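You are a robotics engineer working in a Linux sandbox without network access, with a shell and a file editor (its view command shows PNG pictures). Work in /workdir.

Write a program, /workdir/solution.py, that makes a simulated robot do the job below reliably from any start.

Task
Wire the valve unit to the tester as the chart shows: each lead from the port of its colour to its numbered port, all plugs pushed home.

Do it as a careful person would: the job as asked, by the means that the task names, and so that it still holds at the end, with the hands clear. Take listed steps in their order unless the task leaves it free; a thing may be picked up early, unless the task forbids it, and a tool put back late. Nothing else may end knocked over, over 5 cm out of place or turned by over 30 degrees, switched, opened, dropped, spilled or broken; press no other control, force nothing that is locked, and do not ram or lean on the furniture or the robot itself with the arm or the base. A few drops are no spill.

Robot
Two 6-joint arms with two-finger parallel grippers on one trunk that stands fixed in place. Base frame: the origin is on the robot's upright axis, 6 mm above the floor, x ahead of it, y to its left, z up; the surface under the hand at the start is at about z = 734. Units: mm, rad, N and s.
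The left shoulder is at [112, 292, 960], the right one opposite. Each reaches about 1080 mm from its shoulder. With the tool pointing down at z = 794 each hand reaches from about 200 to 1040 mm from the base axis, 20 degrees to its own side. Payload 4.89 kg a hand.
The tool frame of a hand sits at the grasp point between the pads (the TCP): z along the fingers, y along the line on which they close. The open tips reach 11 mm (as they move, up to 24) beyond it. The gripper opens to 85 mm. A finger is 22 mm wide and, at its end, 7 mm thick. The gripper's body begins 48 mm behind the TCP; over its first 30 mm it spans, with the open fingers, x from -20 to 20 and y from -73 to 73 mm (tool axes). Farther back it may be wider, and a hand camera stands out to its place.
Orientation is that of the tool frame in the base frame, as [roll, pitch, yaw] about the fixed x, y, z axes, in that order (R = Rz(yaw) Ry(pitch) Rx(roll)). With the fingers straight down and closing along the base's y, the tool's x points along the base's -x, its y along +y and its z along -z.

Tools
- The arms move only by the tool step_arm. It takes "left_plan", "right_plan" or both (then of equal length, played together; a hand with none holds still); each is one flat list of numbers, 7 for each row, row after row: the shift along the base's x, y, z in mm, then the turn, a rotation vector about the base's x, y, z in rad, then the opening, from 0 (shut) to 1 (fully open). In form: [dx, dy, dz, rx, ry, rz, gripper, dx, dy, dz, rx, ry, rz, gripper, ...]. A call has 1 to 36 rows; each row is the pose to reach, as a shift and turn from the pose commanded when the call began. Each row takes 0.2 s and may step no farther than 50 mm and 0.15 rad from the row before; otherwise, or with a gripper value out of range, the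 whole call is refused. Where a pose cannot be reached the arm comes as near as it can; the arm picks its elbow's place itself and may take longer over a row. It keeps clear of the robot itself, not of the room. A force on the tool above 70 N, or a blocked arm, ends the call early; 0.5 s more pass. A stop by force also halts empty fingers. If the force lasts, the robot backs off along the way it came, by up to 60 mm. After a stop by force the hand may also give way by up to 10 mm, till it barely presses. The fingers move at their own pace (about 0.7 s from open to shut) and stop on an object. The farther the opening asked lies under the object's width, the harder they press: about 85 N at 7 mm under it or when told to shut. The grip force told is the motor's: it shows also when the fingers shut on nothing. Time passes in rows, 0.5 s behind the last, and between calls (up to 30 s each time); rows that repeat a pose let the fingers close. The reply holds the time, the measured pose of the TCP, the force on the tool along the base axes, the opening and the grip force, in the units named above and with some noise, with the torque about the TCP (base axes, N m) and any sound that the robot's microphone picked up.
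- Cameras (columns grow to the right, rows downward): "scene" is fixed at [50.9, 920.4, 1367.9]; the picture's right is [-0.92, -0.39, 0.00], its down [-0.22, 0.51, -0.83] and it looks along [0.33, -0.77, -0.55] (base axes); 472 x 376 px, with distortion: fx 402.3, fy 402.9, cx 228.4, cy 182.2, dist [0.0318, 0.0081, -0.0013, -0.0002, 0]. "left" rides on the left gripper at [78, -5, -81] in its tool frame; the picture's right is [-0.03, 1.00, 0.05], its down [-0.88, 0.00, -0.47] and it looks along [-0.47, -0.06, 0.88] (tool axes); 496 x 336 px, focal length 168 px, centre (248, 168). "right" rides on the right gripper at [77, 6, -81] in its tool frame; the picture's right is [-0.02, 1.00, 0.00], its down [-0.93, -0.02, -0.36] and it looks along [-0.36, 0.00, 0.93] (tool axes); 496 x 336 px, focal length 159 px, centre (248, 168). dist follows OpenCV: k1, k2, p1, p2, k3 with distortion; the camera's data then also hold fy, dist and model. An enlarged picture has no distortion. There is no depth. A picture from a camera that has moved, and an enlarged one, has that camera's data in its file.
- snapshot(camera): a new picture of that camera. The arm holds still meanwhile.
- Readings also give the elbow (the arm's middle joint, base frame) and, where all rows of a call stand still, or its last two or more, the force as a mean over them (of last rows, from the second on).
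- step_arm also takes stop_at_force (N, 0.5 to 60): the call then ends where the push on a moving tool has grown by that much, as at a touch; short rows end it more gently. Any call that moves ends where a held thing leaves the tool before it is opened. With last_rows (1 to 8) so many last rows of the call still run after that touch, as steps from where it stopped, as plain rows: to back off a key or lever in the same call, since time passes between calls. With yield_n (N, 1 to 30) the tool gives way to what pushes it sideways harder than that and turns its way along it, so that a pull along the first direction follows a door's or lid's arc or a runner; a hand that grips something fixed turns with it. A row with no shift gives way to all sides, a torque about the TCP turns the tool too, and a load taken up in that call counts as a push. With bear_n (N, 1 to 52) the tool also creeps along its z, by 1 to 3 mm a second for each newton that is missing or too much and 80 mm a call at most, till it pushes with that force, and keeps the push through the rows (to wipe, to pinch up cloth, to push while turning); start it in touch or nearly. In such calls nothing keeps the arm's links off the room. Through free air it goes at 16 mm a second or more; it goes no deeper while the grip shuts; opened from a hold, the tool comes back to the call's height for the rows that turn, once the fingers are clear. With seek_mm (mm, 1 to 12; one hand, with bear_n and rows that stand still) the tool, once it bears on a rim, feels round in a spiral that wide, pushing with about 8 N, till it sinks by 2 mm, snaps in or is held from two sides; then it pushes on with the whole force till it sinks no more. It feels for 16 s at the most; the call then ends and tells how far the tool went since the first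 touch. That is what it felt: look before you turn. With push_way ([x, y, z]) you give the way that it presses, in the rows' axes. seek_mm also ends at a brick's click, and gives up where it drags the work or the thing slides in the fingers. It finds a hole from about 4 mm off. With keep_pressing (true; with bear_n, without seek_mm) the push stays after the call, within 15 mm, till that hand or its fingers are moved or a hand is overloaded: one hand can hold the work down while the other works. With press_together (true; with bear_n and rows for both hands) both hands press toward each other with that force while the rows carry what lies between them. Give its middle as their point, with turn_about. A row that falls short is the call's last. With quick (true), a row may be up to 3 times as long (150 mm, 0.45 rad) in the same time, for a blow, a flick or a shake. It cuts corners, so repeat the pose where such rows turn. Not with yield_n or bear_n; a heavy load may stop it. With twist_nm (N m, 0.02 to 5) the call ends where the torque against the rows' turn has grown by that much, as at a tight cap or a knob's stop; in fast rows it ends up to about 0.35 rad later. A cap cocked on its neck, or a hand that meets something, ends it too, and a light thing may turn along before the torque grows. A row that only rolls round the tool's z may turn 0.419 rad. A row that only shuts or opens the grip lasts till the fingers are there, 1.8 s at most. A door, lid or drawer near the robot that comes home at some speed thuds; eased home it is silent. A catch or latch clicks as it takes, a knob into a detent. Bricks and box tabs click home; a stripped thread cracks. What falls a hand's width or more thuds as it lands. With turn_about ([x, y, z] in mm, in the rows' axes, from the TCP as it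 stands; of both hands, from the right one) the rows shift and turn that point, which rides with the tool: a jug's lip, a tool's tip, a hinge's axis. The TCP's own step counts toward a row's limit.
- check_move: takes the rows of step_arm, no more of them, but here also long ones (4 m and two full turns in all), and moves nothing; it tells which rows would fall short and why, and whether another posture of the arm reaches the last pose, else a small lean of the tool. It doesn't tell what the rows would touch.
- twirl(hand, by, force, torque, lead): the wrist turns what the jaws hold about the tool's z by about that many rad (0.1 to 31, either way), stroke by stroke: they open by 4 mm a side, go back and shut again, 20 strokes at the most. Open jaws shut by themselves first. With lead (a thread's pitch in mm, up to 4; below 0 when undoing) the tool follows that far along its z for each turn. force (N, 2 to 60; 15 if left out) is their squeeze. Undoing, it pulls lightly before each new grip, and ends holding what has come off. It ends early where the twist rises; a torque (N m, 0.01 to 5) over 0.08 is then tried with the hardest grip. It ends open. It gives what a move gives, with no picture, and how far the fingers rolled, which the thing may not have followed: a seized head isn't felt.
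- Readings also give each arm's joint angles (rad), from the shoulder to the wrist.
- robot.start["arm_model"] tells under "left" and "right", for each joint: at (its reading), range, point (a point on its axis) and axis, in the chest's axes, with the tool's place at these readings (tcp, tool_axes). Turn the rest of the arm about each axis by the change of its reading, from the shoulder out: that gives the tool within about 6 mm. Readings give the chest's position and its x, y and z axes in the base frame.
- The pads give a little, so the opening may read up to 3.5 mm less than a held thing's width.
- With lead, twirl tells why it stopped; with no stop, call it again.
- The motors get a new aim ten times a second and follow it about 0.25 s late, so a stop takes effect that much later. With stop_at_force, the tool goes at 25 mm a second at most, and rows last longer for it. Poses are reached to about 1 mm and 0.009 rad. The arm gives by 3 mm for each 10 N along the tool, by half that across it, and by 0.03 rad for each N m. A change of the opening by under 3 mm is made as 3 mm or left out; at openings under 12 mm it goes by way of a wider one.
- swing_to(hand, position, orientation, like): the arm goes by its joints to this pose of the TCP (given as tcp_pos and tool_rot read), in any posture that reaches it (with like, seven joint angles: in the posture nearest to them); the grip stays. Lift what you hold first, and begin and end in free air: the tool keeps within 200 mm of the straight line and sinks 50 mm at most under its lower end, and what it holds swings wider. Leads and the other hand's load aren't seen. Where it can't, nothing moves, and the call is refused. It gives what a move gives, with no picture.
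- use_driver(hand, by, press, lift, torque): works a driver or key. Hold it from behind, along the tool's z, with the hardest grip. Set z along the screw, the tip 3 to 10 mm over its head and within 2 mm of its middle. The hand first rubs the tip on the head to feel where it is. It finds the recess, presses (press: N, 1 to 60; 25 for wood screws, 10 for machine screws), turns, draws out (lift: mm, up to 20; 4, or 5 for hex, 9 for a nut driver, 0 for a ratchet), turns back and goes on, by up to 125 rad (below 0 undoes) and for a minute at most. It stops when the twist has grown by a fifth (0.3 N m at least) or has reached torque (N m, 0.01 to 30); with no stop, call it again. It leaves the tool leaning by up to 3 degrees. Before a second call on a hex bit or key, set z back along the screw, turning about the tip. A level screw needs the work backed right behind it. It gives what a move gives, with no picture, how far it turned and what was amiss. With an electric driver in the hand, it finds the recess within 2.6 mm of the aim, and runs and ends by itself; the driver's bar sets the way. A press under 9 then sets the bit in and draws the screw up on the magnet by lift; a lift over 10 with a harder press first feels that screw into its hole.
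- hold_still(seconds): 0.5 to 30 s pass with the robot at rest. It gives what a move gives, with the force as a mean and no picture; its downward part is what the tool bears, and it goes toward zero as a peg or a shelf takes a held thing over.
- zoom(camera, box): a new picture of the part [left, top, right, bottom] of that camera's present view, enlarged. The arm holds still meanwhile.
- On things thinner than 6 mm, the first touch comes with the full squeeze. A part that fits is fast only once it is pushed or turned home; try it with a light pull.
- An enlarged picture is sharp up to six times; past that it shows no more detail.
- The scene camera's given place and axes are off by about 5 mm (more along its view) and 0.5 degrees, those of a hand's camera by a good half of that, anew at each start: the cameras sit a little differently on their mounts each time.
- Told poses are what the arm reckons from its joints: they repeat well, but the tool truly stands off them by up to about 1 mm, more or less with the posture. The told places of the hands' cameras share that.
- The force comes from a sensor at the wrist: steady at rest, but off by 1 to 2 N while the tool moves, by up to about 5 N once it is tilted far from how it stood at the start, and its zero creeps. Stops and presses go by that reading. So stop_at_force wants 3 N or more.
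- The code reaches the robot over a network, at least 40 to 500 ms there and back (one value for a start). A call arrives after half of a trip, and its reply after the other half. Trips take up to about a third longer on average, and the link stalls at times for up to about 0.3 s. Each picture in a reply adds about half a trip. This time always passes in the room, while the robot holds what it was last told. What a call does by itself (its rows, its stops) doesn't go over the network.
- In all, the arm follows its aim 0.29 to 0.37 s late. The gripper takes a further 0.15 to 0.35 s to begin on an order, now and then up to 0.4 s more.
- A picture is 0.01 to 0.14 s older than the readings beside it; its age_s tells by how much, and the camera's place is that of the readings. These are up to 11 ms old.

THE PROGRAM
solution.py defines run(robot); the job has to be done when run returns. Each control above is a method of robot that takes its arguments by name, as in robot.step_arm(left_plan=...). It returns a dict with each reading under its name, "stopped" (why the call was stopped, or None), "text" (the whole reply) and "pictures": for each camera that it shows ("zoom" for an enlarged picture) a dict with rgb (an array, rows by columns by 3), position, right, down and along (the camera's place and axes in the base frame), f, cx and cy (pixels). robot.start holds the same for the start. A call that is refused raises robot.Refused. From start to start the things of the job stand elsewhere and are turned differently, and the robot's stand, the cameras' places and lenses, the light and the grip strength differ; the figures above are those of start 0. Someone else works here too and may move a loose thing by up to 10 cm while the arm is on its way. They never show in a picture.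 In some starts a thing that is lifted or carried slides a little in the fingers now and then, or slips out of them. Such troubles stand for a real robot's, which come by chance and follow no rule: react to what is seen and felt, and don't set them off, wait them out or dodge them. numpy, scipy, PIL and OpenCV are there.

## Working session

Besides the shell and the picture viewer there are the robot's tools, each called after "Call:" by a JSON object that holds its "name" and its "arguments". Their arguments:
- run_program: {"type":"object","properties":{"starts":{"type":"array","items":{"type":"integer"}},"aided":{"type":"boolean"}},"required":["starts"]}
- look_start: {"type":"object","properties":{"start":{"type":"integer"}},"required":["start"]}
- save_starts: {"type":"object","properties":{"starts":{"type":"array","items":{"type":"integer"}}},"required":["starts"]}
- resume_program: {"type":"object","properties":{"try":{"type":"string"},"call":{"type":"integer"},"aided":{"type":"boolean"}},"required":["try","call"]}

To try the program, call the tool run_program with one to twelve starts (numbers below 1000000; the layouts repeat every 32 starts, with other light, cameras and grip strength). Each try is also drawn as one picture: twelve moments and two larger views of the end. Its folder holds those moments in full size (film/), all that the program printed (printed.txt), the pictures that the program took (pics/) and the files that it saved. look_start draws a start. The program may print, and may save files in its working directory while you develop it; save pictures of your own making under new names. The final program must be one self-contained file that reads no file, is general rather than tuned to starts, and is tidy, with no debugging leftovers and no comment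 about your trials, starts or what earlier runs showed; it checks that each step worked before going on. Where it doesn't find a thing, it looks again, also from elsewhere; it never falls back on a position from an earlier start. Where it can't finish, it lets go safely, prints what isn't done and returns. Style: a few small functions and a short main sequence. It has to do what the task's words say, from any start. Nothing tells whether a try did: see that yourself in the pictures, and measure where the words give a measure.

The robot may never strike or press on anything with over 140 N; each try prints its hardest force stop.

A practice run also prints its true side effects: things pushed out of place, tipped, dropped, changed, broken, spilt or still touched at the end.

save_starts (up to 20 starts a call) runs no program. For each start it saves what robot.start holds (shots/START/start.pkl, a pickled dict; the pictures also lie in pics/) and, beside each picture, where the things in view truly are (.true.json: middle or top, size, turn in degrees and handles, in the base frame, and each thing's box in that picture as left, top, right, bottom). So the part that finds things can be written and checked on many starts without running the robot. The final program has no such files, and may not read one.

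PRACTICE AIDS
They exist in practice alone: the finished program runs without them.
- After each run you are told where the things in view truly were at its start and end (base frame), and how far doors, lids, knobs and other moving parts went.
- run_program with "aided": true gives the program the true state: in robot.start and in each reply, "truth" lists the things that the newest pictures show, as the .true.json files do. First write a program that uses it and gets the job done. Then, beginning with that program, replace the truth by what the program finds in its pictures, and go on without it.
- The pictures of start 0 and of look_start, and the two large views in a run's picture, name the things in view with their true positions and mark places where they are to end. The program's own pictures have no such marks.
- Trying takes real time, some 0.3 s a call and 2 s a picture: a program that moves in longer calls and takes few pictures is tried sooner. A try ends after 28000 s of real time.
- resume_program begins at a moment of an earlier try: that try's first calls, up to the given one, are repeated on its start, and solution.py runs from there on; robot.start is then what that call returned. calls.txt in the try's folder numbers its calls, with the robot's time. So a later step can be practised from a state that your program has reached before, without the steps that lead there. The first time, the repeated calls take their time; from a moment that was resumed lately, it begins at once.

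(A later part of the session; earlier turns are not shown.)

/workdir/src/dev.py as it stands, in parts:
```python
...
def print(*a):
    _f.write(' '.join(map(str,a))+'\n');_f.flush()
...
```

```bash
cd /workdir && cat src/dev.py | head -70; grep -rh "passed its limit" runs/*/log.txt | cut -c1-330; grep -l "passed its limit" runs/*/log.txt
```

```text
import pickle as _pk, traceback as _tb
CAP=1400
_f=open('log.txt','w')
def print(*a):
    _f.write(' '.join(map(str,a))+'\n');_f.flush()
np.set_printoptions(precision=2,suppress=True,linewidth=200)
class _Rec:
    def __init__(s,r):
        s._r=r; s.start=r.start; s.Refused=r.Refused; s.log=[('start',{},dict(r.start))]; s.n=0
    def __getattr__(s,name):
        def f(**k):
            r=getattr(s._r,name)(**k); s.log.append((name,k,dict(r))); s.n+=1
            if r.get('clock',0)>CAP: raise RuntimeError('dev time cap')
            if name=='step_arm':
                h='left' if 'left_plan' in k else 'right'
                std=('stopped','text','clock','truth','pictures','chest position','chest axes')
                print('  #%d'%s.n,'F%s'%k.get('stop_at_force',''),r.get('clock'),h[0],*[r.get(h+q) for q in ('_tcp_pos','_tool_rot','_ft_force','_finger_gap','_gripper_force')],(r['stopped'] or '')[:90],{a:str(v)[:110] for a,v in r.items() if a not in std and not a.startswith(('left_','right_','stopped in')) and 'joints allow' not in a} or '')
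            else: print('  #%d'%s.n,name,k if name=='zoom' else r['text'][:200].replace('\n',' | '))
            return r
        return f
def _keep(b):
    H=lambda h:{k:v for k,v in vars(h).items() if k not in ('robot','reply')}
    _pk.dump(dict(hands=[H(h) for h in b.hands],ports=[{**vars(p),'hand':p.hand.side} for p in b.ports],top=[b.top[h] for h in b.hands],**{k:getattr(b,k) for k in ('yaw','frame','middle','rows')}),open('state%d.pkl'%b.hands[0].robot.n,'wb'))
_run=run
def run(robot):
    rec=_Rec(robot)
    try: _run(rec)
    except Exception: print(_tb.format_exc())
    finally: _pk.dump(rec.log,open('rec.pkl','wb'))
  #1248 F 1999.5 l [246.1, 440.5, 768.7] [2.644, -0.005, -1.049] [-0.4, 0.8, 0.8] 0.0 61.5 stopped in row 1 (left hand): the force on the tool passed its limit at 80 N (the readings {'stops so far': '1, the hardest at 80 N'}
  #1404 F 2209.0 l [224.5, 417.8, 766.9] [2.637, 0.0, -0.904] [0.1, 0.8, 0.7] 0.0 66.2 stopped in row 1 (left hand): the force on the tool passed its limit at 70 N (the readings {'stops so far': '2, the hardest at 80 N'}
  #91 F 138.2 l [549.7, 209.4, 776.9] [3.142, 0.009, 3.119] [-0.1, 0.0, -0.2] 0.0 43.7 stopped in row 11 (left hand): the force on the tool passed its limit at 70 N (the reading {'stops so far': '1, the hardest at 70 N'}
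  #407 F 815.3 l [414.0, -96.2, 785.1] [-3.14, 0.002, 3.033] [-1.1, 0.5, -1.2] 0.0 27.8 stopped in row 21 (left hand): the force on the tool passed its limit at 70 N (the reading {'stops so far': '1, the hardest at 70 N'}
  #72 F 112.0 r [579.7, -197.8, 784.9] [-3.142, -0.002, 3.032] [-0.1, 0.2, 0.6] 0.0 24.7 stopped in row 16 (right hand): the force on the tool passed its limit at 70 N (the readin {'stops so far': '1, the hardest at 70 N'}
runs/008_start0/log.txt
runs/021_start77/log.txt
runs/035_start87/log.txt
runs/037_start87/log.txt
```

```bash
cd /workdir && python3 -c "
import pickle
L=pickle.load(open('runs/037_start87/rec.pkl','rb'))
for i in (70,71,72,73):
    n,k,r=L[i]
    print(i,n,{a:(v if not isinstance(v,list) or len(v)<8 else (len(v)//7,[round(x,2) for x in v[-7:]])) for a,v in k.items()})
    print(r['text'][:1200]); print()
" | grep -v "^left\|chest\|joint\|elbow"; grep -h -A2 "^slide" runs/0[23]*/log.txt | grep -v "^--" | cut -c1-200 | awk 'NR%3!=0' | head -70
```

```text
70 step_arm {'right_plan': (12, [-0.02, -0.06, -30.02, -0.0, -0.0, 0.0, 0.0]), 'stop_at_force': 6}
clock: 106.2
right_tcp_pos: [607.9, -203.2, 786.2]
right_tool_rot: [-3.142, 0.0, 3.032]
right_ft_force: [-0.4, -0.1, 0.5]
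right_ft_torque: [0.03, -0.05, 0.02]
right_finger_gap: 0.0
right_gripper_force: 28.1

71 step_arm {'right_plan': (6, [0.0, 0.0, 0.0, 0.0, 0.0, 0.0, 0.0]), 'bear_n': 6, 'keep_pressing': True, 'push_way': [0, 0, -1]}
clock: 108.2
right_tcp_pos: [607.8, -203.2, 784.8]
right_tool_rot: [-3.142, 0.002, 3.032]
right_ft_force: [0.6, -1.1, 6.9]
right_mean force: [-0.24, -0.91, 5.64]
right_still pressing with: 6
right_ft_torque: [0.02, 0.02, 0.01]
right_finger_gap: 0.0
right_gripper_force: 24.8

72 step_arm {'right_plan': (22, [-42.91, 7.99, 0.0, 0.0, 0.0, 0.0, 0.0]), 'bear_n': 6, 'keep_pressing': True, 'push_way': [0, 0, -1]}
clock: 112.0
right_tcp_pos: [579.7, -197.8, 784.9]
right_tool_rot: [-3.142, -0.002, 3.032]
right_ft_force: [-0.1, 0.2, 0.6]
right_ft_torque: [-0.04, -0.01, 0.01]
right_finger_gap: 0.0
right_gripper_force: 24.7
stops so far: 1, the hardest at 70 N
stopped in row 16 (right hand): the force on the tool passed its limit at 70 N (the readings are from after the stop); the commanded pose is now the measured one

73 step_arm {'right_plan': (2, [0.0, 0.0, 70.0, 0.0, 0.0, 0.0, 0.0])}
clock: 113.2
right_tcp_pos: [580.2, -197.7, 855.0]
right_tool_rot: [-3.142, 0.0, 3.032]
right_ft_force: [0.1, -0.4, -0.1]
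right_ft_torque: [0.05, 0.03, -0.01]
right_finger_gap: 0.0
right_gripper_force: 28.1
stops so far: 1, the hardest at 70 N

slide [-36.55  71.16   0.  ] [ 0.6  -0.24 -0.48]
  #67 F 610.8 l [751.7, 313.2, 773.5] [-3.138, 0.002, 3.047] [1.8, -2.7, 5.4] 0.0 53.8  
slide [-33.42  70.91   0.  ] [0.79 0.04 1.52]
  #84 F 640.2 l [748.0, 362.5, 762.8] [3.141, -0.002, 3.046] [0.2, -0.4, 1.2] 0.0 48.9  
slide [-80.    -0.84   0.  ] [ 0.59 -0.39 -0.51]
  #90 F 135.6 l [568.2, 208.7, 776.1] [3.14, 0.007, 3.119] [3.7, 0.6, 6.3] 0.0 43.8  
slide [-79.33 -10.35   0.  ] [ 0.23 -0.27 -0.47]
  #72 F 122.5 l [520.4, 248.0, 773.0] [3.138, 0.009, 3.089] [4.4, 0.4, 6.7] 0.0 20.7  
slide [-58.88  -2.64   0.  ] [ 0.11 -0.13 -0.52]
  #73 F 100.7 l [444.1, 268.7, 782.0] [3.14, 0.007, -3.091] [2.4, -0.1, 5.7] 0.0 58.1  
slide [-59.01 -32.71   0.  ] [-0.26 -0.87 -1.01]
  #72 F 114.4 l [532.7, 149.6, 770.3] [3.142, 0.002, 3.075] [3.8, 1.7, 6.3] 0.0 35.6  
slide [-44.41   9.27   0.  ] [0.83 0.36 2.09]
  #216 F 423.1 l [456.6, 213.1, 756.4] [-3.138, 0.003, 3.073] [0.8, -0.6, 0.2] 0.0 33.2  
slide [-45.34  25.1    0.  ] [0.46 0.35 1.69]
  #371 F 738.7 l [462.6, 223.9, 766.5] [3.14, 0.002, 3.074] [0.6, -0.9, 0.7] 0.0 37.1  
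slide [-47.05 -42.71   0.  ] [-0.09 -0.2  -1.59]
  #350 F 700.4 r [407.5, -130.2, 766.6] [3.142, 0.003, 3.11] [0.2, 0.1, 0.4] 0.0 16.5  
slide [-60.04 -36.03   0.  ] [ 0.52 -0.25 -1.43]
  #72 F 104.7 l [534.1, 150.9, 756.4] [-3.141, 0.0, 3.07] [-0.5, 0.0, -0.1] 0.0 17.6  
slide [-58.93 -40.57   0.  ] [ 0.06  0.03 -1.53]
  #87 F 132.9 l [533.5, 148.1, 755.5] [-3.14, 0.002, 3.07] [0.4, 0.0, 1.3] 0.0 16.9  
slide [-58.23 -35.95   0.  ] [ 0.32 -0.2  -1.03]
  #102 F 161.0 l [533.0, 151.1, 755.6] [-3.14, 0.004, 3.07] [0.8, -0.1, 4.6] 0.0 17.0  
slide [-57.67 -36.01   0.  ] [ 0.18 -0.31 -1.33]
  #118 F 192.9 l [531.6, 150.6, 755.5] [3.139, 0.002, 3.07] [0.4, 2.0, 7.7] 0.0 18.2  
slide [-57.23 -40.94   0.  ] [ 0.22 -0.06 -1.53]
  #134 F 224.3 l [532.6, 148.1, 757.7] [-3.14, 0.0, 3.074] [-0.1, -0.2, -0.7] 0.0 17.5  
slide [-58.24 -41.31   0.  ] [ 0.19  0.34 -1.33]
  #149 F 252.3 l [533.2, 149.2, 755.4] [3.142, 0.002, 3.065] [0.1, 1.4, 4.2] 0.0 16.9  
slide [-60.   0.   0.] [ 0.41 -0.44 -2.13]
  #379 F 702.8 l [526.4, 167.1, 755.6] [2.943, 0.005, 3.07] [1.4, -0.6, 4.8] 0.0 16.1  
slide [-60.07 -36.24   0.  ] [ 0.37 -0.06 -1.33]
  #13 F 109.3 l [534.4, 151.5, 755.5] [3.14, 0.0, 3.072] [0.5, 0.8, 3.1] 0.0 17.7  
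slide [-59.95 -35.88   0.  ] [ 0.58  0.03 -1.22]
  #72 F 105.0 l [532.8, 151.1, 755.5] [-3.14, 0.002, 3.072] [-0.1, -0.3, 2.0] 0.0 17.4  
slide [-69.46 -21.41   0.  ] [ 0.54  0.22 -1.51]
  #167 F 291.2 l [555.1, 411.2, 783.3] [3.14, 0.005, 3.065] [3.0, 2.0, 4.6] 0.0 17.1  
slide [-58.24 -37.45   0.  ] [ 0.48  0.02 -0.91]
  #72 F 105.0 l [533.2, 151.7, 770.7] [3.14, 0.004, 3.074] [1.9, 2.7, 4.0] 0.0 37.5  
slide [-60.52   2.05   0.  ] [ 0.22  0.21 -0.91]
  #223 F 418.0 l [475.8, 251.2, 770.5] [3.142, 0.009, 3.075] [2.4, 0.9, 4.1] 0.0 38.0  
slide [-58.96   5.08   0.  ] [ 0.03 -0.06 -0.39]
  #72 F 114.3 r [565.7, -195.6, 784.9] [-3.14, 0.005, 3.031] [2.9, -0.7, 4.4] 0.0 24.9  
slide [-40.33   8.71   0.  ] [ 1.56 -0.16  1.91]
  #324 F 653.7 l [483.4, 257.6, 770.9] [-3.136, 0.002, 3.033] [-0.7, 0.2, -0.6] 0.0 26.2  
slide [ -8.84 -79.51   0.  ] [ 1.61 -1.62  3.61]
  #407 F 815.3 l [414.0, -96.2, 785.1] [-3.14, 0.002, 3.033] [-1.1, 0.5, -1.2] 0.0 27.8 stopped in row 21 (left hand): the force on the tool passed its limit at 70 N (the reading {'stops so far': '1, 
slide [-28.84 -47.42   0.  ] [ 0.09  0.01 -0.88]
  #72 F 109.6 l [548.6, 309.4, 780.3] [-3.141, 0.002, 3.04] [1.8, 2.5, 4.7] 0.0 27.8  
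slide [-79.34 -10.27   0.  ] [ 0.14 -0.46 -0.83]
  #72 F 109.3 l [521.6, 247.3, 773.4] [3.138, 0.005, 3.084] [3.8, 0.2, 5.9] 0.0 66.7  
slide [-61.4   16.37   0.  ] [ 0.28  0.29 -0.73]
  #183 F 344.8 l [446.8, 259.5, 773.4] [-3.136, 0.008, 3.077] [4.0, -1.5, 6.7] 0.0 66.8  
slide [-64.25   3.7    0.  ] [ 0.13  0.2  -1.34]
  #72 F 112.0 r [567.5, -195.5, 784.9] [3.14, 0.009, 3.033] [3.2, -0.7, 5.8] 0.0 68.0  
slide [-58.35 -37.16   0.  ] [ 0.05  0.31 -1.18]
  #72 F 105.3 l [533.2, 152.0, 770.6] [3.142, 0.003, 3.072] [2.0, 1.5, 4.0] 0.0 37.7  
slide [-58.22  -2.41   0.  ] [-0.06  0.17 -1.08]
  #214 F 398.8 l [473.6, 242.2, 770.5] [-3.14, 0.009, 3.074] [2.4, 0.6, 5.0] 0.0 37.8  
slide [-63.31   4.83   0.  ] [ 0.49  0.02 -0.83]
  #72 F 112.0 r [579.7, -197.8, 784.9] [-3.142, -0.002, 3.032] [-0.1, 0.2, 0.6] 0.0 24.7 stopped in row 16 (right hand): the force on the tool passed its limit at 70 N (the readin {'stops so far': '1,
slide [-79.48  -9.12   0.  ] [1.85 0.2  2.54]
  #124 F 207.3 l [409.6, 313.2, 771.4] [3.14, 0.002, -3.023] [0.5, -0.2, 0.4] 0.0 46.3  
```

Call:
{"name": "run_program", "arguments": {"starts": [160,195,230,265,300,335,370,406,441,476,30,31], "aided": false}}

```text
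start 160: the program ran to its end; ended at 857 s after 425 calls; force stops 0; side effects: none; picture: runs/038_start160/film.png
truly, at the start (base frame, mm): red test lead middle [403.0, 278.0, 738.0]; red test plug middle [464.0, 583.0, 742.0], turned -91.0 degrees; red test plug middle [433.0, -7.0, 742.0], turned -32.0 degrees; blue test lead middle [265.0, 122.0, 740.0]; blue test plug middle [233.0, 407.0, 742.0], turned -34.0 degrees; blue test plug middle [285.0, -145.0, 743.0], turned -140.0 degrees; yellow test lead middle [315.0, 97.0, 737.0]; yellow test plug middle [350.0, 407.0, 746.0], turned 80.0 degrees; yellow test plug middle [309.0, -217.0, 742.0], turned 12.0 degrees; green test lead middle [437.0, 174.0, 737.0]; green test plug middle [324.0, 466.0, 742.0], turned 121.0 degrees; green test plug middle [508.0, -131.0, 742.0], turned 43.0 degrees; purple test lead middle [327.0, 159.0, 740.0]; purple test plug middle [269.0, 450.0, 742.0], turned -115.0 degrees; purple test plug middle [341.0, -138.0, 742.0], turned 61.0 degrees
truly, at the end (base frame, mm): red test lead middle [372.0, 276.0, 754.0]; red test plug middle [502.0, 405.0, 790.0], turned 53.0 degrees; red test plug middle [512.0, 115.0, 790.0], turned -179.0 degrees; blue test lead middle [355.0, 188.0, 757.0]; blue test plug middle [506.0, 305.0, 790.0], turned -14.0 degrees; blue test plug middle [514.0, 65.0, 790.0], turned -165.0 degrees; yellow test lead middle [391.0, 227.0, 759.0]; yellow test plug middle [500.0, 455.0, 790.0], turned -157.0 degrees; yellow test plug middle [516.0, 16.0, 790.0], turned 98.0 degrees; green test lead middle [378.0, 127.0, 754.0]; green test plug middle [507.0, 255.0, 790.0], turned -34.0 degrees; green test plug middle [518.0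, -34.0, 790.0], turned -88.0 degrees; purple test lead middle [396.0, 137.0, 758.0]; purple test plug middle [504.0, 355.0, 790.0], turned -4.0 degrees; purple test plug middle [520.0, -84.0, 790.0], turned 93.0 degrees
All five leads are wired as the chart shows.

start 195: the program ran to its end; ended at 668 s after 352 calls; force stops 0; side effects: none; picture: runs/038_start195/film.png
truly, at the start (base frame, mm): red test lead middle [586.0, -12.0, 747.0]; red test plug middle [575.0, 294.0, 750.0], turned -94.0 degrees; red test plug middle [562.0, -314.0, 750.0], turned -64.0 degrees; blue test lead middle [494.0, 153.0, 745.0]; blue test plug middle [520.0, 463.0, 750.0], turned -89.0 degrees; blue test plug middle [366.0, -116.0, 750.0], turned -147.0 degrees; yellow test lead middle [645.0, 123.0, 745.0]; yellow test plug middle [667.0, 417.0, 750.0], turned 14.0 degrees; yellow test plug middle [603.0, -176.0, 750.0], turned 112.0 degrees; green test lead middle [557.0, -39.0, 745.0]; green test plug middle [618.0, 262.0, 750.0], turned -115.0 degrees; green test plug middle [501.0, -334.0, 750.0], turned -77.0 degrees; purple test lead middle [430.0, 97.0, 745.0]; purple test plug middle [469.0, 395.0, 750.0], turned -158.0 degrees; purple test plug middle [387.0, -210.0, 750.0], turned -87.0 degrees
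truly, at the end (base frame, mm): red test lead middle [547.0, 78.0, 764.0]; red test plug middle [670.0, 276.0, 798.0], turned 58.0 degrees; red test plug middle [655.0, -14.0, 798.0], turned 90.0 degrees; blue test lead middle [527.0, 110.0, 765.0]; blue test plug middle [665.0, 176.0, 799.0], turned 110.0 degrees; blue test plug middle [652.0, -64.0, 798.0], turned 103.0 degrees; yellow test lead middle [592.0, 106.0, 759.0]; yellow test plug middle [673.0, 326.0, 798.0], turned -44.0 degrees; yellow test plug middle [649.0, -114.0, 799.0], turned -13.0 degrees; green test lead middle [528.0, -14.0, 763.0]; green test plug middle [662.0, 126.0, 798.0], turned 87.0 degrees; green test plug middle [647.0, -164.0, 798.0], turned 128.0 degrees; purple test lead middle [536.0, 14.0, 768.0]; purple test plug middle [667.0, 226.0, 798.0], turned 10.0 degrees; purple test plug middle [644.0, -213.0, 798.0], turned 171.0 degrees
All five leads are wired as the chart shows.

start 230: the program ran to its end; ended at 614 s after 335 calls; force stops 0; side effects: none; picture: runs/038_start230/film.png
truly, at the start (base frame, mm): red test lead middle [769.0, 6.0, 738.0]; red test plug middle [750.0, 290.0, 741.0], turned -81.0 degrees; red test plug middle [791.0, -284.0, 741.0], turned -73.0 degrees; blue test lead middle [677.0, 176.0, 738.0]; blue test plug middle [725.0, 482.0, 741.0], turned -160.0 degrees; blue test plug middle [647.0, -132.0, 741.0], turned -90.0 degrees; yellow test lead middle [856.0, 92.0, 737.0]; yellow test plug middle [792.0, 380.0, 741.0], turned 169.0 degrees; yellow test plug middle [878.0, -214.0, 741.0], turned -42.0 degrees; green test lead middle [714.0, 67.0, 737.0]; green test plug middle [683.0, 380.0, 742.0], turned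 -82.0 degrees; green test plug middle [746.0, -246.0, 741.0], turned -21.0 degrees; purple test lead middle [604.0, -23.0, 735.0]; purple test plug middle [625.0, 258.0, 741.0], turned -17.0 degrees; purple test plug middle [609.0, -291.0, 741.0], turned 153.0 degrees
truly, at the end (base frame, mm): red test lead middle [770.0, 84.0, 758.0]; red test plug middle [843.0, 310.0, 790.0], turned -141.0 degrees; red test plug middle [868.0, 21.0, 790.0], turned 149.0 degrees; blue test lead middle [718.0, 117.0, 756.0]; blue test plug middle [852.0, 210.0, 790.0], turned -9.0 degrees; blue test plug middle [873.0, -29.0, 790.0], turned -85.0 degrees; yellow test lead middle [744.0, 125.0, 751.0]; yellow test plug middle [838.0, 359.0, 790.0], turned 39.0 degrees; yellow test plug middle [877.0, -79.0, 790.0], turned -131.0 degrees; green test lead middle [727.0, 41.0, 754.0]; green test plug middle [856.0, 160.0, 790.0], turned 62.0 degrees; green test plug middle [882.0, -129.0, 790.0], turned -126.0 degrees; purple test lead middle [747.0, 26.0, 761.0]; purple test plug middle [847.0, 260.0, 790.0], turned 20.0 degrees; purple test plug middle [886.0, -178.0, 790.0], turned -146.0 degrees
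All five leads are wired as the chart shows.

start 265: the program ran to its end; ended at 784 s after 429 calls; force stops 0; side effects: none; picture: runs/038_start265/film.png
truly, at the start (base frame, mm): red test lead middle [537.0, 194.0, 744.0]; red test plug middle [528.0, 499.0, 748.0], turned -63.0 degrees; red test plug middle [503.0, -104.0, 748.0], turned -118.0 degrees; blue test lead middle [319.0, 267.0, 743.0]; blue test plug middle [293.0, 557.0, 748.0], turned -118.0 degrees; blue test plug middle [358.0, -29.0, 748.0], turned -64.0 degrees; yellow test lead middle [493.0, 247.0, 744.0]; yellow test plug middle [476.0, 559.0, 748.0], turned -127.0 degrees; yellow test plug middle [534.0, -56.0, 749.0], turned -68.0 degrees; green test lead middle [437.0, 124.0, 744.0]; green test plug middle [459.0, 433.0, 748.0], turned -135.0 degrees; green test plug middle [382.0, -184.0, 748.0], turned -28.0 degrees; purple test lead middle [449.0, 157.0, 744.0]; purple test plug middle [364.0, 416.0, 748.0], turned -97.0 degrees; purple test plug middle [470.0, -134.0, 748.0], turned -66.0 degrees
truly, at the end (base frame, mm): red test lead middle [512.0, 264.0, 763.0]; red test plug middle [574.0, 454.0, 797.0], turned -82.0 degrees; red test plug middle [605.0, 165.0, 797.0], turned 96.0 degrees; blue test lead middle [449.0, 204.0, 759.0]; blue test plug middle [584.0, 354.0, 797.0], turned -4.0 degrees; blue test plug middle [610.0, 116.0, 797.0], turned -149.0 degrees; yellow test lead middle [485.0, 272.0, 762.0]; yellow test plug middle [568.0, 503.0, 797.0], turned 4.0 degrees; yellow test plug middle [616.0, 66.0, 797.0], turned 151.0 degrees; green test lead middle [473.0, 190.0, 765.0]; green test plug middle [590.0, 305.0, 797.0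], turned -82.0 degrees; green test plug middle [621.0, 16.0, 797.0], turned 157.0 degrees; purple test lead middle [494.0, 176.0, 761.0]; purple test plug middle [579.0, 404.0, 796.0], turned -1.0 degrees; purple test plug middle [627.0, -33.0, 797.0], turned 141.0 degrees
The green plug for the tester needs another go: the fingertips slid off the plug.
All five leads are wired as the chart shows.

start 300: the program ran to its end; ended at 789 s after 377 calls; force stops 0; side effects: none; picture: runs/038_start300/film.png
truly, at the start (base frame, mm): red test lead middle [552.0, 1.0, 752.0]; red test plug middle [456.0, 287.0, 757.0], turned -46.0 degrees; red test plug middle [552.0, -310.0, 756.0], turned 3.0 degrees; blue test lead middle [414.0, 144.0, 753.0]; blue test plug middle [364.0, 443.0, 756.0], turned -163.0 degrees; blue test plug middle [336.0, -140.0, 757.0], turned -108.0 degrees; yellow test lead middle [459.0, 8.0, 752.0]; yellow test plug middle [499.0, 322.0, 756.0], turned 92.0 degrees; yellow test plug middle [435.0, -304.0, 756.0], turned 98.0 degrees; green test lead middle [431.0, 7.0, 752.0]; green test plug middle [434.0, 309.0, 756.0], turned 129.0 degrees; green test plug middle [526.0, -271.0, 756.0], turned -159.0 degrees; purple test lead middle [358.0, 108.0, 752.0]; purple test plug middle [332.0, 419.0, 756.0], turned -167.0 degrees; purple test plug middle [417.0, -191.0, 756.0], turned -123.0 degrees
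truly, at the end (base frame, mm): red test lead middle [496.0, 104.0, 772.0]; red test plug middle [562.0, 318.0, 805.0], turned 40.0 degrees; red test plug middle [594.0, 30.0, 805.0], turned 60.0 degrees; blue test lead middle [465.0, 82.0, 773.0]; blue test plug middle [573.0, 219.0, 805.0], turned 175.0 degrees; blue test plug middle [600.0, -20.0, 805.0], turned 141.0 degrees; yellow test lead middle [466.0, 134.0, 769.0]; yellow test plug middle [556.0, 368.0, 805.0], turned 0.0 degrees; yellow test plug middle [606.0, -69.0, 805.0], turned 27.0 degrees; green test lead middle [468.0, 21.0, 768.0]; green test plug middle [579.0, 169.0, 805.0], turned 26.0 degrees; green test plug middle [611.0, -119.0, 805.0], turned 173.0 degrees; purple test lead middle [472.0, 46.0, 781.0]; purple test plug middle [567.0, 268.0, 805.0], turned 33.0 degrees; purple test plug middle [617.0, -169.0, 805.0], turned 20.0 degrees
The yellow plug for the valve unit needs another go: the plug has slid in the fingers.
All five leads are wired as the chart shows.

start 335: the program ran to its end; ended at 707 s after 352 calls; force stops 0; side effects: none; picture: runs/038_start335/film.png
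truly, at the start (base frame, mm): red test lead middle [435.0, 35.0, 737.0]; red test plug middle [532.0, 317.0, 741.0], turned -136.0 degrees; red test plug middle [414.0, -273.0, 740.0], turned -116.0 degrees; blue test lead middle [321.0, 77.0, 736.0]; blue test plug middle [443.0, 344.0, 740.0], turned -127.0 degrees; blue test plug middle [274.0, -213.0, 740.0], turned -46.0 degrees; yellow test lead middle [465.0, 159.0, 739.0]; yellow test plug middle [473.0, 468.0, 740.0], turned 20.0 degrees; yellow test plug middle [468.0, -143.0, 740.0], turned -78.0 degrees; green test lead middle [481.0, 107.0, 736.0]; green test plug middle [466.0, 421.0, 740.0], turned 15.0 degrees; green test plug middle [499.0, -207.0, 740.0], turned -33.0 degrees; purple test lead middle [379.0, 77.0, 736.0]; purple test plug middle [302.0, 366.0, 740.0], turned -112.0 degrees; purple test plug middle [312.0, -213.0, 740.0], turned -66.0 degrees
truly, at the end (base frame, mm): red test lead middle [437.0, 153.0, 758.0]; red test plug middle [560.0, 356.0, 789.0], turned -94.0 degrees; red test plug middle [539.0, 67.0, 789.0], turned 86.0 degrees; blue test lead middle [401.0, 108.0, 752.0]; blue test plug middle [553.0, 257.0, 789.0], turned -30.0 degrees; blue test plug middle [535.0, 17.0, 789.0], turned 106.0 degrees; yellow test lead middle [437.0, 190.0, 756.0]; yellow test plug middle [563.0, 406.0, 789.0], turned 25.0 degrees; yellow test plug middle [532.0, -33.0, 789.0], turned 157.0 degrees; green test lead middle [401.0, 110.0, 754.0]; green test plug middle [549.0, 207.0, 789.0], turned 32.0 degrees; green test plug middle [528.0, -82.0, 789.0], turned 136.0 degrees; purple test lead middle [425.0, 96.0, 755.0]; purple test plug middle [556.0, 306.0, 789.0], turned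 -5.0 degrees; purple test plug middle [524.0, -132.0, 789.0], turned 159.0 degrees
All five leads are wired as the chart shows.

start 370: the program ran to its end; ended at 865 s after 372 calls; force stops 0; side effects: none; picture: runs/038_start370/film.png
truly, at the start (base frame, mm): red test lead middle [556.0, 14.0, 738.0]; red test plug middle [549.0, 292.0, 741.0], turned -108.0 degrees; red test plug middle [500.0, -269.0, 742.0], turned -46.0 degrees; blue test lead middle [393.0, 229.0, 736.0]; blue test plug middle [449.0, 528.0, 741.0], turned -112.0 degrees; blue test plug middle [412.0, -82.0, 741.0], turned -61.0 degrees; yellow test lead middle [528.0, 165.0, 736.0]; yellow test plug middle [534.0, 448.0, 741.0], turned -77.0 degrees; yellow test plug middle [592.0, -134.0, 741.0], turned -56.0 degrees; green test lead middle [491.0, -21.0, 738.0]; green test plug middle [361.0, 253.0, 741.0], turned -80.0 degrees; green test plug middle [588.0, -307.0, 741.0], turned -60.0 degrees; purple test lead middle [437.0, 220.0, 736.0]; purple test plug middle [379.0, 498.0, 741.0], turned -26.0 degrees; purple test plug middle [446.0, -76.0, 741.0], turned -151.0 degrees
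truly, at the end (base frame, mm): red test lead middle [500.0, 128.0, 755.0]; red test plug middle [584.0, 343.0, 789.0], turned 3.0 degrees; red test plug middle [607.0, 55.0, 790.0], turned 108.0 degrees; blue test lead middle [453.0, 110.0, 753.0]; blue test plug middle [592.0, 244.0, 789.0], turned 5.0 degrees; blue test plug middle [611.0, 5.0, 790.0], turned 130.0 degrees; yellow test lead middle [491.0, 152.0, 754.0]; yellow test plug middle [580.0, 393.0, 790.0], turned 27.0 degrees; yellow test plug middle [615.0, -45.0, 789.0], turned 170.0 degrees; green test lead middle [490.0, 10.0, 756.0]; green test plug middle [596.0, 194.0, 789.0], turned 39.0 degrees; green test plug middle [618.0, -95.0, 790.0], turned 15.0 degrees; purple test lead middle [490.0, 76.0, 755.0]; purple test plug middle [588.0, 294.0, 790.0], turned 31.0 degrees; purple test plug middle [623.0, -145.0, 789.0], turned -160.0 degrees
All five leads are wired as the chart shows.

start 406: the program ran to its end; ended at 997 s after 500 calls; force stops 2, the hardest at 114 N; side effects: none; picture: runs/038_start406/film.png
truly, at the start (base frame, mm): red test lead middle [403.0, -89.0, 734.0]; red test plug middle [498.0, 195.0, 739.0], turned -80.0 degrees; red test plug middle [394.0, -380.0, 739.0], turned -96.0 degrees; blue test lead middle [295.0, 13.0, 734.0]; blue test plug middle [314.0, 308.0, 739.0], turned 174.0 degrees; blue test plug middle [283.0, -294.0, 739.0], turned -79.0 degrees; yellow test lead middle [517.0, -121.0, 734.0]; yellow test plug middle [572.0, 161.0, 739.0], turned -55.0 degrees; yellow test plug middle [526.0, -386.0, 739.0], turned -59.0 degrees; green test lead middle [368.0, -99.0, 734.0]; green test plug middle [414.0, 212.0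, 739.0], turned -138.0 degrees; green test plug middle [324.0, -411.0, 739.0], turned -47.0 degrees; purple test lead middle [350.0, 38.0, 735.0]; purple test plug middle [425.0, 307.0, 739.0], turned -165.0 degrees; purple test plug middle [325.0, -268.0, 739.0], turned -57.0 degrees; lead chart middle [836.0, 2.0, 884.0], turned -89.0 degrees
truly, at the end (base frame, mm): red test lead middle [442.0, 11.0, 752.0]; red test plug middle [588.0, 189.0, 788.0], turned 135.0 degrees; red test plug middle [569.0, -100.0, 788.0], turned 175.0 degrees; blue test lead middle [418.0, -9.0, 762.0]; blue test plug middle [581.0, 89.0, 788.0], turned 41.0 degrees; blue test plug middle [565.0, -150.0, 788.0], turned 28.0 degrees; yellow test lead middle [487.0, 54.0, 756.0]; yellow test plug middle [592.0, 239.0, 788.0], turned -57.0 degrees; yellow test plug middle [562.0, -200.0, 788.0], turned 133.0 degrees; green test lead middle [422.0, -92.0, 753.0]; green test plug middle [578.0, 40.0, 788.0], turned 59.0 degrees; green test plug middle [558.0, -250.0, 788.0], turned -157.0 degrees; purple test lead middle [451.0, -74.0, 761.0]; purple test plug middle [585.0, 139.0, 788.0], turned 73.0 degrees; purple test plug middle [555.0, -299.0, 787.0], turned -175.0 degrees
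The red plug for the tester needs another go: the fingertips slid off the plug.
The red plug for the tester needs another go: the plug does not sit square in the fingers.
All five leads are wired as the chart shows.

start 441: the program ran to its end; ended at 908 s after 440 calls; force stops 1, the hardest at 101 N; side effects: none; picture: runs/038_start441/film.png
truly, at the start (base frame, mm): red test lead middle [439.0, -10.0, 733.0]; red test plug middle [482.0, 295.0, 738.0], turned -80.0 degrees; red test plug middle [388.0, -314.0, 738.0], turned -87.0 degrees; blue test lead middle [376.0, -22.0, 734.0]; blue test plug middle [395.0, 275.0, 738.0], turned -91.0 degrees; blue test plug middle [279.0, -294.0, 738.0], turned -104.0 degrees; yellow test lead middle [472.0, 79.0, 735.0]; yellow test plug middle [469.0, 383.0, 738.0], turned -169.0 degrees; yellow test plug middle [504.0, -205.0, 738.0], turned -47.0 degrees; green test lead middle [480.0, 61.0, 733.0]; green test plug middle [500.0, 375.0, 738.0], turned 150.0 degrees; green test plug middle [461.0, -253.0, 738.0], turned 50.0 degrees; purple test lead middle [260.0, 9.0, 731.0]; purple test plug middle [287.0, 294.0, 738.0], turned -179.0 degrees; purple test plug middle [376.0, -256.0, 738.0], turned -33.0 degrees; lead chart middle [806.0, 89.0, 897.0], turned -99.0 degrees
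truly, at the end (base frame, mm): red test lead middle [425.0, 104.0, 761.0]; red test plug middle [530.0, 313.0, 787.0], turned 81.0 degrees; red test plug middle [543.0, 24.0, 787.0], turned 66.0 degrees; blue test lead middle [384.0, 93.0, 751.0]; blue test plug middle [534.0, 214.0, 787.0], turned -45.0 degrees; blue test plug middle [545.0, -26.0, 786.0], turned 155.0 degrees; yellow test lead middle [425.0, 126.0, 753.0]; yellow test plug middle [527.0, 363.0, 787.0], turned -173.0 degrees; yellow test plug middle [547.0, -76.0, 786.0], turned 162.0 degrees; green test lead middle [427.0, 65.0, 754.0]; green test plug middle [536.0, 164.0, 787.0], turned -85.0 degrees; green test plug middle [549.0, -126.0, 786.0], turned -177.0 degrees; purple test lead middle [423.0, 37.0, 760.0]; purple test plug middle [532.0, 263.0, 787.0], turned 146.0 degrees; purple test plug middle [551.0, -176.0, 787.0], turned 169.0 degrees
All five leads are wired as the chart shows.

start 476: the program ran to its end; ended at 687 s after 370 calls; force stops 0; side effects: none; picture: runs/038_start476/film.png
truly, at the start (base frame, mm): red test lead middle [400.0, 1.0, 747.0]; red test plug middle [490.0, 293.0, 749.0], turned -169.0 degrees; red test plug middle [375.0, -299.0, 749.0], turned -56.0 degrees; blue test lead middle [325.0, 50.0, 744.0]; blue test plug middle [346.0, 357.0, 749.0], turned -81.0 degrees; blue test plug middle [239.0, -229.0, 749.0], turned -92.0 degrees; yellow test lead middle [468.0, -40.0, 745.0]; yellow test plug middle [374.0, 241.0, 749.0], turned -37.0 degrees; yellow test plug middle [464.0, -341.0, 749.0], turned -78.0 degrees; green test lead middle [510.0, 54.0, 744.0]; green test plug middle [584.0, 346.0, 749.0], turned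 -111.0 degrees; green test plug middle [505.0, -257.0, 749.0], turned -39.0 degrees; purple test lead middle [405.0, 96.0, 744.0]; purple test plug middle [484.0, 400.0, 749.0], turned 170.0 degrees; purple test plug middle [329.0, -210.0, 749.0], turned 79.0 degrees; lead chart middle [837.0, 108.0, 895.0], turned -92.0 degrees
truly, at the end (base frame, mm): red test lead middle [448.0, 103.0, 763.0]; red test plug middle [579.0, 282.0, 798.0], turned -43.0 degrees; red test plug middle [551.0, -7.0, 798.0], turned 136.0 degrees; blue test lead middle [402.0, 78.0, 764.0]; blue test plug middle [569.0, 182.0, 798.0], turned -17.0 degrees; blue test plug middle [546.0, -57.0, 797.0], turned 179.0 degrees; yellow test lead middle [454.0, 104.0, 764.0]; yellow test plug middle [583.0, 331.0, 798.0], turned 176.0 degrees; yellow test plug middle [541.0, -106.0, 798.0], turned 133.0 degrees; green test lead middle [449.0, 55.0, 760.0]; green test plug middle [564.0, 133.0, 797.0], turned 1.0 degrees; green test plug middle [536.0, -156.0, 797.0], turned 179.0 degrees; purple test lead middle [441.0, 36.0, 764.0]; purple test plug middle [574.0, 232.0, 798.0], turned 33.0 degrees; purple test plug middle [532.0, -206.0, 798.0], turned -131.0 degrees
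All five leads are wired as the chart shows.

start 30: the program ran to its end; ended at 773 s after 352 calls; force stops 0; side effects: none; picture: runs/038_start30/film.png
truly, at the start (base frame, mm): red test lead middle [588.0, 139.0, 748.0]; red test plug middle [551.0, 431.0, 753.0], turned -108.0 degrees; red test plug middle [594.0, -163.0, 753.0], turned -64.0 degrees; blue test lead middle [411.0, 113.0, 747.0]; blue test plug middle [469.0, 406.0, 753.0], turned -87.0 degrees; blue test plug middle [459.0, -170.0, 753.0], turned 166.0 degrees; yellow test lead middle [645.0, -4.0, 748.0]; yellow test plug middle [591.0, 303.0, 753.0], turned 116.0 degrees; yellow test plug middle [695.0, -309.0, 753.0], turned 12.0 degrees; green test lead middle [553.0, -17.0, 750.0]; green test plug middle [464.0, 255.0, 753.0], turned -25.0 degrees; green test plug middle [632.0, -307.0, 753.0], turned -138.0 degrees; purple test lead middle [543.0, 16.0, 751.0]; purple test plug middle [614.0, 321.0, 754.0], turned -98.0 degrees; purple test plug middle [508.0, -290.0, 753.0], turned -34.0 degrees
truly, at the end (base frame, mm): red test lead middle [577.0, 159.0, 765.0]; red test plug middle [711.0, 304.0, 801.0], turned 4.0 degrees; red test plug middle [729.0, 15.0, 801.0], turned 171.0 degrees; blue test lead middle [567.0, 80.0, 768.0]; blue test plug middle [717.0, 204.0, 802.0], turned 10.0 degrees; blue test plug middle [732.0, -35.0, 801.0], turned 173.0 degrees; yellow test lead middle [609.0, 125.0, 765.0]; yellow test plug middle [708.0, 354.0, 802.0], turned -8.0 degrees; yellow test plug middle [735.0, -85.0, 801.0], turned -165.0 degrees; green test lead middle [588.0, -16.0, 766.0]; green test plug middle [720.0, 154.0, 802.0], turned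 87.0 degrees; green test plug middle [738.0, -135.0, 801.0], turned -176.0 degrees; purple test lead middle [609.0, 28.0, 770.0]; purple test plug middle [714.0, 254.0, 801.0], turned -9.0 degrees; purple test plug middle [741.0, -185.0, 801.0], turned -178.0 degrees
All five leads are wired as the chart shows.

start 31: the program ran to its end; ended at 669 s after 352 calls; force stops 0; side effects: none; picture: runs/038_start31/film.png
truly, at the start (base frame, mm): red test lead middle [470.0, 11.0, 733.0]; red test plug middle [420.0, 310.0, 738.0], turned -37.0 degrees; red test plug middle [412.0, -282.0, 738.0], turned -122.0 degrees; blue test lead middle [384.0, 209.0, 733.0]; blue test plug middle [406.0, 487.0, 738.0], turned -85.0 degrees; blue test plug middle [382.0, -86.0, 738.0], turned -103.0 degrees; yellow test lead middle [501.0, 102.0, 736.0]; yellow test plug middle [597.0, 391.0, 738.0], turned 168.0 degrees; yellow test plug middle [397.0, -181.0, 738.0], turned -20.0 degrees; green test lead middle [524.0, 95.0, 734.0]; green test plug middle [488.0, 395.0, 738.0], turned 153.0 degrees; green test plug middle [518.0, -207.0, 738.0], turned -51.0 degrees; purple test lead middle [351.0, 120.0, 734.0]; purple test plug middle [381.0, 404.0, 738.0], turned 73.0 degrees; purple test plug middle [327.0, -182.0, 738.0], turned -109.0 degrees; lead chart middle [819.0, 44.0, 889.0], turned -105.0 degrees
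truly, at the end (base frame, mm): red test lead middle [447.0, 92.0, 754.0]; red test plug middle [581.0, 283.0, 786.0], turned -95.0 degrees; red test plug middle [555.0, -6.0, 787.0], turned 85.0 degrees; blue test lead middle [429.0, 121.0, 755.0]; blue test plug middle [572.0, 183.0, 787.0], turned 42.0 degrees; blue test plug middle [551.0, -56.0, 787.0], turned 111.0 degrees; yellow test lead middle [451.0, 121.0, 753.0]; yellow test plug middle [586.0, 332.0, 787.0], turned -25.0 degrees; yellow test plug middle [546.0, -106.0, 787.0], turned 126.0 degrees; green test lead middle [438.0, 33.0, 751.0]; green test plug middle [568.0, 133.0, 787.0], turned 83.0 degrees; green test plug middle [542.0, -156.0, 787.0], turned 161.0 degrees; purple test lead middle [439.0, 25.0, 757.0]; purple test plug middle [577.0, 233.0, 787.0], turned 56.0 degrees; purple test plug middle [537.0, -205.0, 787.0], turned 100.0 degrees
All five leads are wired as the chart shows.
```

```bash
cd /workdir && cp solution.py solution_038.py && ls runs/038_start406 runs/038_start406/film && ls runs/038_start406/pics | grep png | tr '\n' ' ' | cut -c1-2500; echo; cat runs/038_start406/printed.txt; awk '{printf "%s:%s:%s ", $1,$2,substr($4,1,2)}' runs/038_start441/calls.txt | cut -c1-6000
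```

```text
runs/038_start406:
calls.txt
film
film.png
pics
printed.txt
solution.py

runs/038_start406/film:
00_0s.png
01_38s.png
02_72s.png
03_112s.png
04_160s.png
05_224s.png
06_333s.png
07_461s.png
08_640s.png
09_752s.png
10_885s.png
11_997s.png
000_left.png 000_right.png 000_scene.png 001_zoom.png 002_zoom.png 003_zoom.png 005_zoom.png 007_zoom.png 010_zoom.png 012_zoom.png 015_zoom.png 017_zoom.png 020_zoom.png 022_zoom.png 025_zoom.png 027_zoom.png 032_zoom.png 034_zoom.png 037_zoom.png 039_zoom.png 042_zoom.png 044_zoom.png 047_zoom.png 049_zoom.png 052_zoom.png 054_zoom.png 057_zoom.png 062_zoom.png 063_zoom.png 078_zoom.png 079_zoom.png 082_zoom.png 098_zoom.png 099_zoom.png 102_zoom.png 116_zoom.png 131_zoom.png 132_zoom.png 134_zoom.png 148_zoom.png 163_zoom.png 164_zoom.png 166_zoom.png 179_zoom.png 192_zoom.png 193_zoom.png 196_zoom.png 208_zoom.png 221_zoom.png 222_zoom.png 224_zoom.png 236_zoom.png 250_zoom.png 251_zoom.png 253_zoom.png 267_zoom.png 268_zoom.png 270_zoom.png 282_zoom.png 295_zoom.png 296_zoom.png 298_zoom.png 310_zoom.png 323_zoom.png 324_zoom.png 326_zoom.png 342_zoom.png 343_zoom.png 345_zoom.png 357_zoom.png 370_zoom.png 371_zoom.png 373_zoom.png 389_zoom.png 390_zoom.png 392_zoom.png 403_zoom.png 416_zoom.png 417_zoom.png 419_zoom.png 435_zoom.png 436_zoom.png 438_zoom.png 449_zoom.png 459_zoom.png 460_zoom.png 462_zoom.png 473_zoom.png 484_zoom.png 494_zoom.png 517_zoom.png 533_zoom.png 549_zoom.png 552_zoom.png 555_zoom.png 

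The red plug for the tester needs another go: the fingertips slid off the plug.
The red plug for the tester needs another go: the plug does not sit square in the fingers.
All five leads are wired as the chart shows.
1:0.1:zo 2:0.7:zo 3:1.1:zo 4:2.7:st 5:3.0:zo 6:5.3:st 7:5.5:zo 8:7.6:st 9:7.9:zo 10:10.2:st 11:10.5:zo 12:13.1:st 13:13.4:zo 14:16.9:st 15:17.2:zo 16:20.4:st 17:20.7:zo 18:23.4:st 19:23.6:zo 20:26.3:st 21:26.6:zo 22:29.0:st 23:29.3:zo 24:30.8:st 25:33.6:st 26:35.6:st 27:35.9:zo 28:38.2:st 29:38.5:zo 30:40.8:st 31:41.1:zo 32:43.7:st 33:44.0:zo 34:47.7:st 35:48.0:zo 36:51.2:st 37:51.5:zo 38:54.2:st 39:54.5:zo 40:57.1:st 41:57.4:zo 42:60.0:st 43:60.3:zo 44:63.6:st 45:63.9:zo 46:66.0:st 47:66.3:zo 48:69.5:st 49:71.0:st 50:72.4:st 51:72.7:zo 52:73.8:zo 53:77.1:st 54:78.5:st 55:82.1:st 56:84.2:st 57:85.7:st 58:89.5:st 59:91.0:st 60:93.2:st 61:94.7:st 62:97.0:st 63:97.3:zo 64:98.4:zo 65:103.0:st 66:103.3:zo 67:104.7:ch 68:107.0:st 69:108.8:st 70:111.9:st 71:113.5:st 72:115.6:st 73:120.0:st 74:121.2:st 75:123.2:st 76:124.9:st 77:126.4:st 78:130.7:st 79:132.1:st 80:133.6:st 81:133.9:zo 82:135.1:zo 83:139.5:st 84:139.8:zo 85:141.1:ch 86:142.6:st 87:144.3:st 88:147.6:st 89:149.3:st 90:151.3:st 91:156.9:st 92:158.0:st 93:160.3:st 94:162.0:st 95:163.5:st 96:167.4:st 97:168.8:st 98:170.3:st 99:170.6:zo 100:171.8:zo 101:176.6:st 102:176.9:zo 103:178.2:ch 104:178.8:ch 105:181.8:st 106:183.4:st 107:186.5:st 108:188.6:st 109:190.9:st 110:192.2:st 111:193.2:st 112:195.5:st 113:197.0:st 114:198.5:st 115:198.8:zo 116:200.0:zo 117:204.5:st 118:204.8:zo 119:206.1:ch 120:206.6:ch 121:209.6:st 122:211.3:st 123:214.6:st 124:216.7:st 125:221.9:st 126:226.8:st 127:228.1:st 128:229.2:st 129:231.5:st 130:233.0:st 131:234.5:st 132:234.8:zo 133:236.0:zo 134:240.9:st 135:241.2:zo 136:242.5:ch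 137:244.4:st 138:246.0:st 139:249.1:st 140:251.2:st 141:253.5:st 142:256.6:st 143:265.6:st 144:267.6:st 145:269.1:st 146:269.4:zo 147:272.7:st 148:274.8:st 149:279.6:st 150:281.8:st 151:283.1:st 152:284.8:st 153:286.1:st 154:289.0:st 155:290.5:st 156:292.0:st 157:292.2:zo 158:293.3:zo 159:298.5:st 160:298.8:zo 161:300.1:ch 162:302.0:st 163:303.7:st 164:306.8:st 165:308.5:st 166:310.5:st 167:313.2:st 168:314.3:st 169:316.7:st 170:318.4:st 171:319.9:st 172:324.2:st 173:325.7:st 174:327.2:st 175:327.5:zo 176:328.5:zo 177:333.7:st 178:334.0:zo 179:335.3:ch 180:337.2:st 181:338.9:st 182:342.1:st 183:344.0:st 184:346.3:st 185:349.4:st 186:356.3:st 187:358.4:st 188:359.9:st 189:360.1:zo 190:363.6:st 191:365.7:st 192:370.2:st 193:372.3:st 194:373.6:st 195:375.3:st 196:376.5:st 197:379.0:st 198:380.5:st 199:382.0:st 200:382.3:zo 201:383.3:zo 202:387.8:st 203:388.0:zo 204:389.4:ch 205:391.3:st 206:393.0:st 207:396.1:st 208:398.0:st 209:400.2:st 210:403.3:st 211:410.4:st 212:412.5:st 213:414.0:st 214:414.3:zo 215:417.6:st 216:419.7:st 217:424.5:st 218:426.5:st 219:427.8:st 220:429.5:st 221:430.8:st 222:433.5:st 223:434.9:st 224:436.4:st 225:436.7:zo 226:437.7:zo 227:442.1:st 228:442.3:zo 229:443.7:ch 230:445.6:st 231:447.3:st 232:450.6:st 233:452.3:st 234:454.6:st 235:457.6:st 236:463.3:st 237:465.4:st 238:466.8:st 239:467.1:zo 240:470.5:st 241:472.6:st 242:477.2:st 243:479.4:st 244:480.7:st 245:482.4:st 246:483.6:st 247:486.2:st 248:487.6:st 249:489.1:st 250:489.4:zo 251:490.4:zo 252:495.7:st 253:495.9:zo 254:497.2:ch 255:499.2:st 256:500.9:st 257:504.2:st 258:506.1:st 259:508.1:st 260:511.2:st 261:512.3:st 262:514.4:st 263:515.9:st 264:517.4:st 265:522.4:st 266:523.9:st 267:525.4:st 268:525.7:zo 269:526.7:zo 270:532.0:st 271:532.3:zo 272:533.6:ch 273:535.5:st 274:537.1:st 275:540.4:st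 276:542.3:st 277:544.6:st 278:547.7:st 279:559.6:st 280:561.7:st 281:563.2:st 282:563.5:zo 283:567.1:st 284:569.2:st 285:573.7:st 286:576.1:st 287:577.3:st 288:579.0:st 289:580.3:st 290:583.0:st 291:584.5:st 292:586.0:st 293:586.3:zo 294:587.3:zo 295:591.9:st 296:592.2:zo 297:593.5:ch 298:595.4:st 299:597.1:st 300:600.4:st 301:602.1:st 302:604.4:st 303:607.4:st 304:625.3:st 305:626.3:st 306:628.4:st 307:629.9:st 308:630.2:zo 309:633.5:st 310:635.5:st 311:640.3:st 312:642.5:st 313:643.7:st 314:645.6:st 315:646.9:st 316:649.8:st 317:651.3:st 318:652.8:st 319:653.0:zo 320:654.0:zo 321:659.4:st 322:659.7:zo 323:661.1:ch 324:663.0:st 325:664.7:st 326:667.8:st 327:669.6:st 328:671.9:st 329:675.0:st 330:682.1:st 331:684.2:st 332:685.7:st 333:686.0:zo 334:689.2:st 335:691.3:st 336:696.0:st 337:698.3:st 338:699.5:st 339:701.5:st 340:702.8:st 341:705.3:st 342:706.8:st 343:708.2:st 344:708.5:zo 345:709.5:zo 346:713.7:st 347:714.0:zo 348:715.4:ch 349:717.3:st 350:719.0:st 351:722.0:st 352:723.7:st 353:726.0:st 354:729.3:st 355:732.6:st 356:734.6:st 357:736.1:st 358:736.4:zo 359:739.8:st 360:741.9:st 361:746.5:st 362:748.6:st 363:749.9:st 364:751.6:st 365:752.9:st 366:755.4:st 367:756.9:st 368:758.4:st 369:758.6:zo 370:759.5:zo 371:762.5:st 372:762.7:zo 373:764.1:ch 374:766.0:st 375:767.7:st 376:770.7:st 377:772.6:st 378:774.9:st 379:778.0:st 380:786.4:st 381:788.5:st 382:790.0:st 383:790.3:zo 384:793.6:st 385:795.7:st 386:800.2:st 387:802.5:st 388:803.7:st 389:805.6:st 390:806.9:st 391:809.6:st 392:811.1:st 393:812.5:st 394:812.8:zo 395:813.7:zo 396:817.6:st 397:817.9:zo 398:819.2:ch 399:820.7:st 400:822.4:st 401:825.7:st 402:827.4:st 403:829.4:st 404:832.4:st 405:833.5:st 406:835.5:st 407:837.2:st 408:838.7:st 409:842.4:st 410:843.9:st 411:845.4:st 412:845.7:zo 413:846.6:zo 414:850.1:st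 415:850.4:zo 416:851.8:ch 417:853.7:st 418:855.4:st 419:858.7:st 420:860.4:st 421:862.6:st 422:865.7:st 423:871.9:st 424:874.0:st 425:875.5:st 426:875.7:zo 427:879.1:st 428:881.2:st 429:885.7:st 430:887.9:st 431:889.1:st 432:891.0:st 433:892.3:st 434:895.0:st 435:897.6:st 436:898.1:zo 437:901.1:st 438:904.0:st 439:904.2:zo 440:907.4:st 
```

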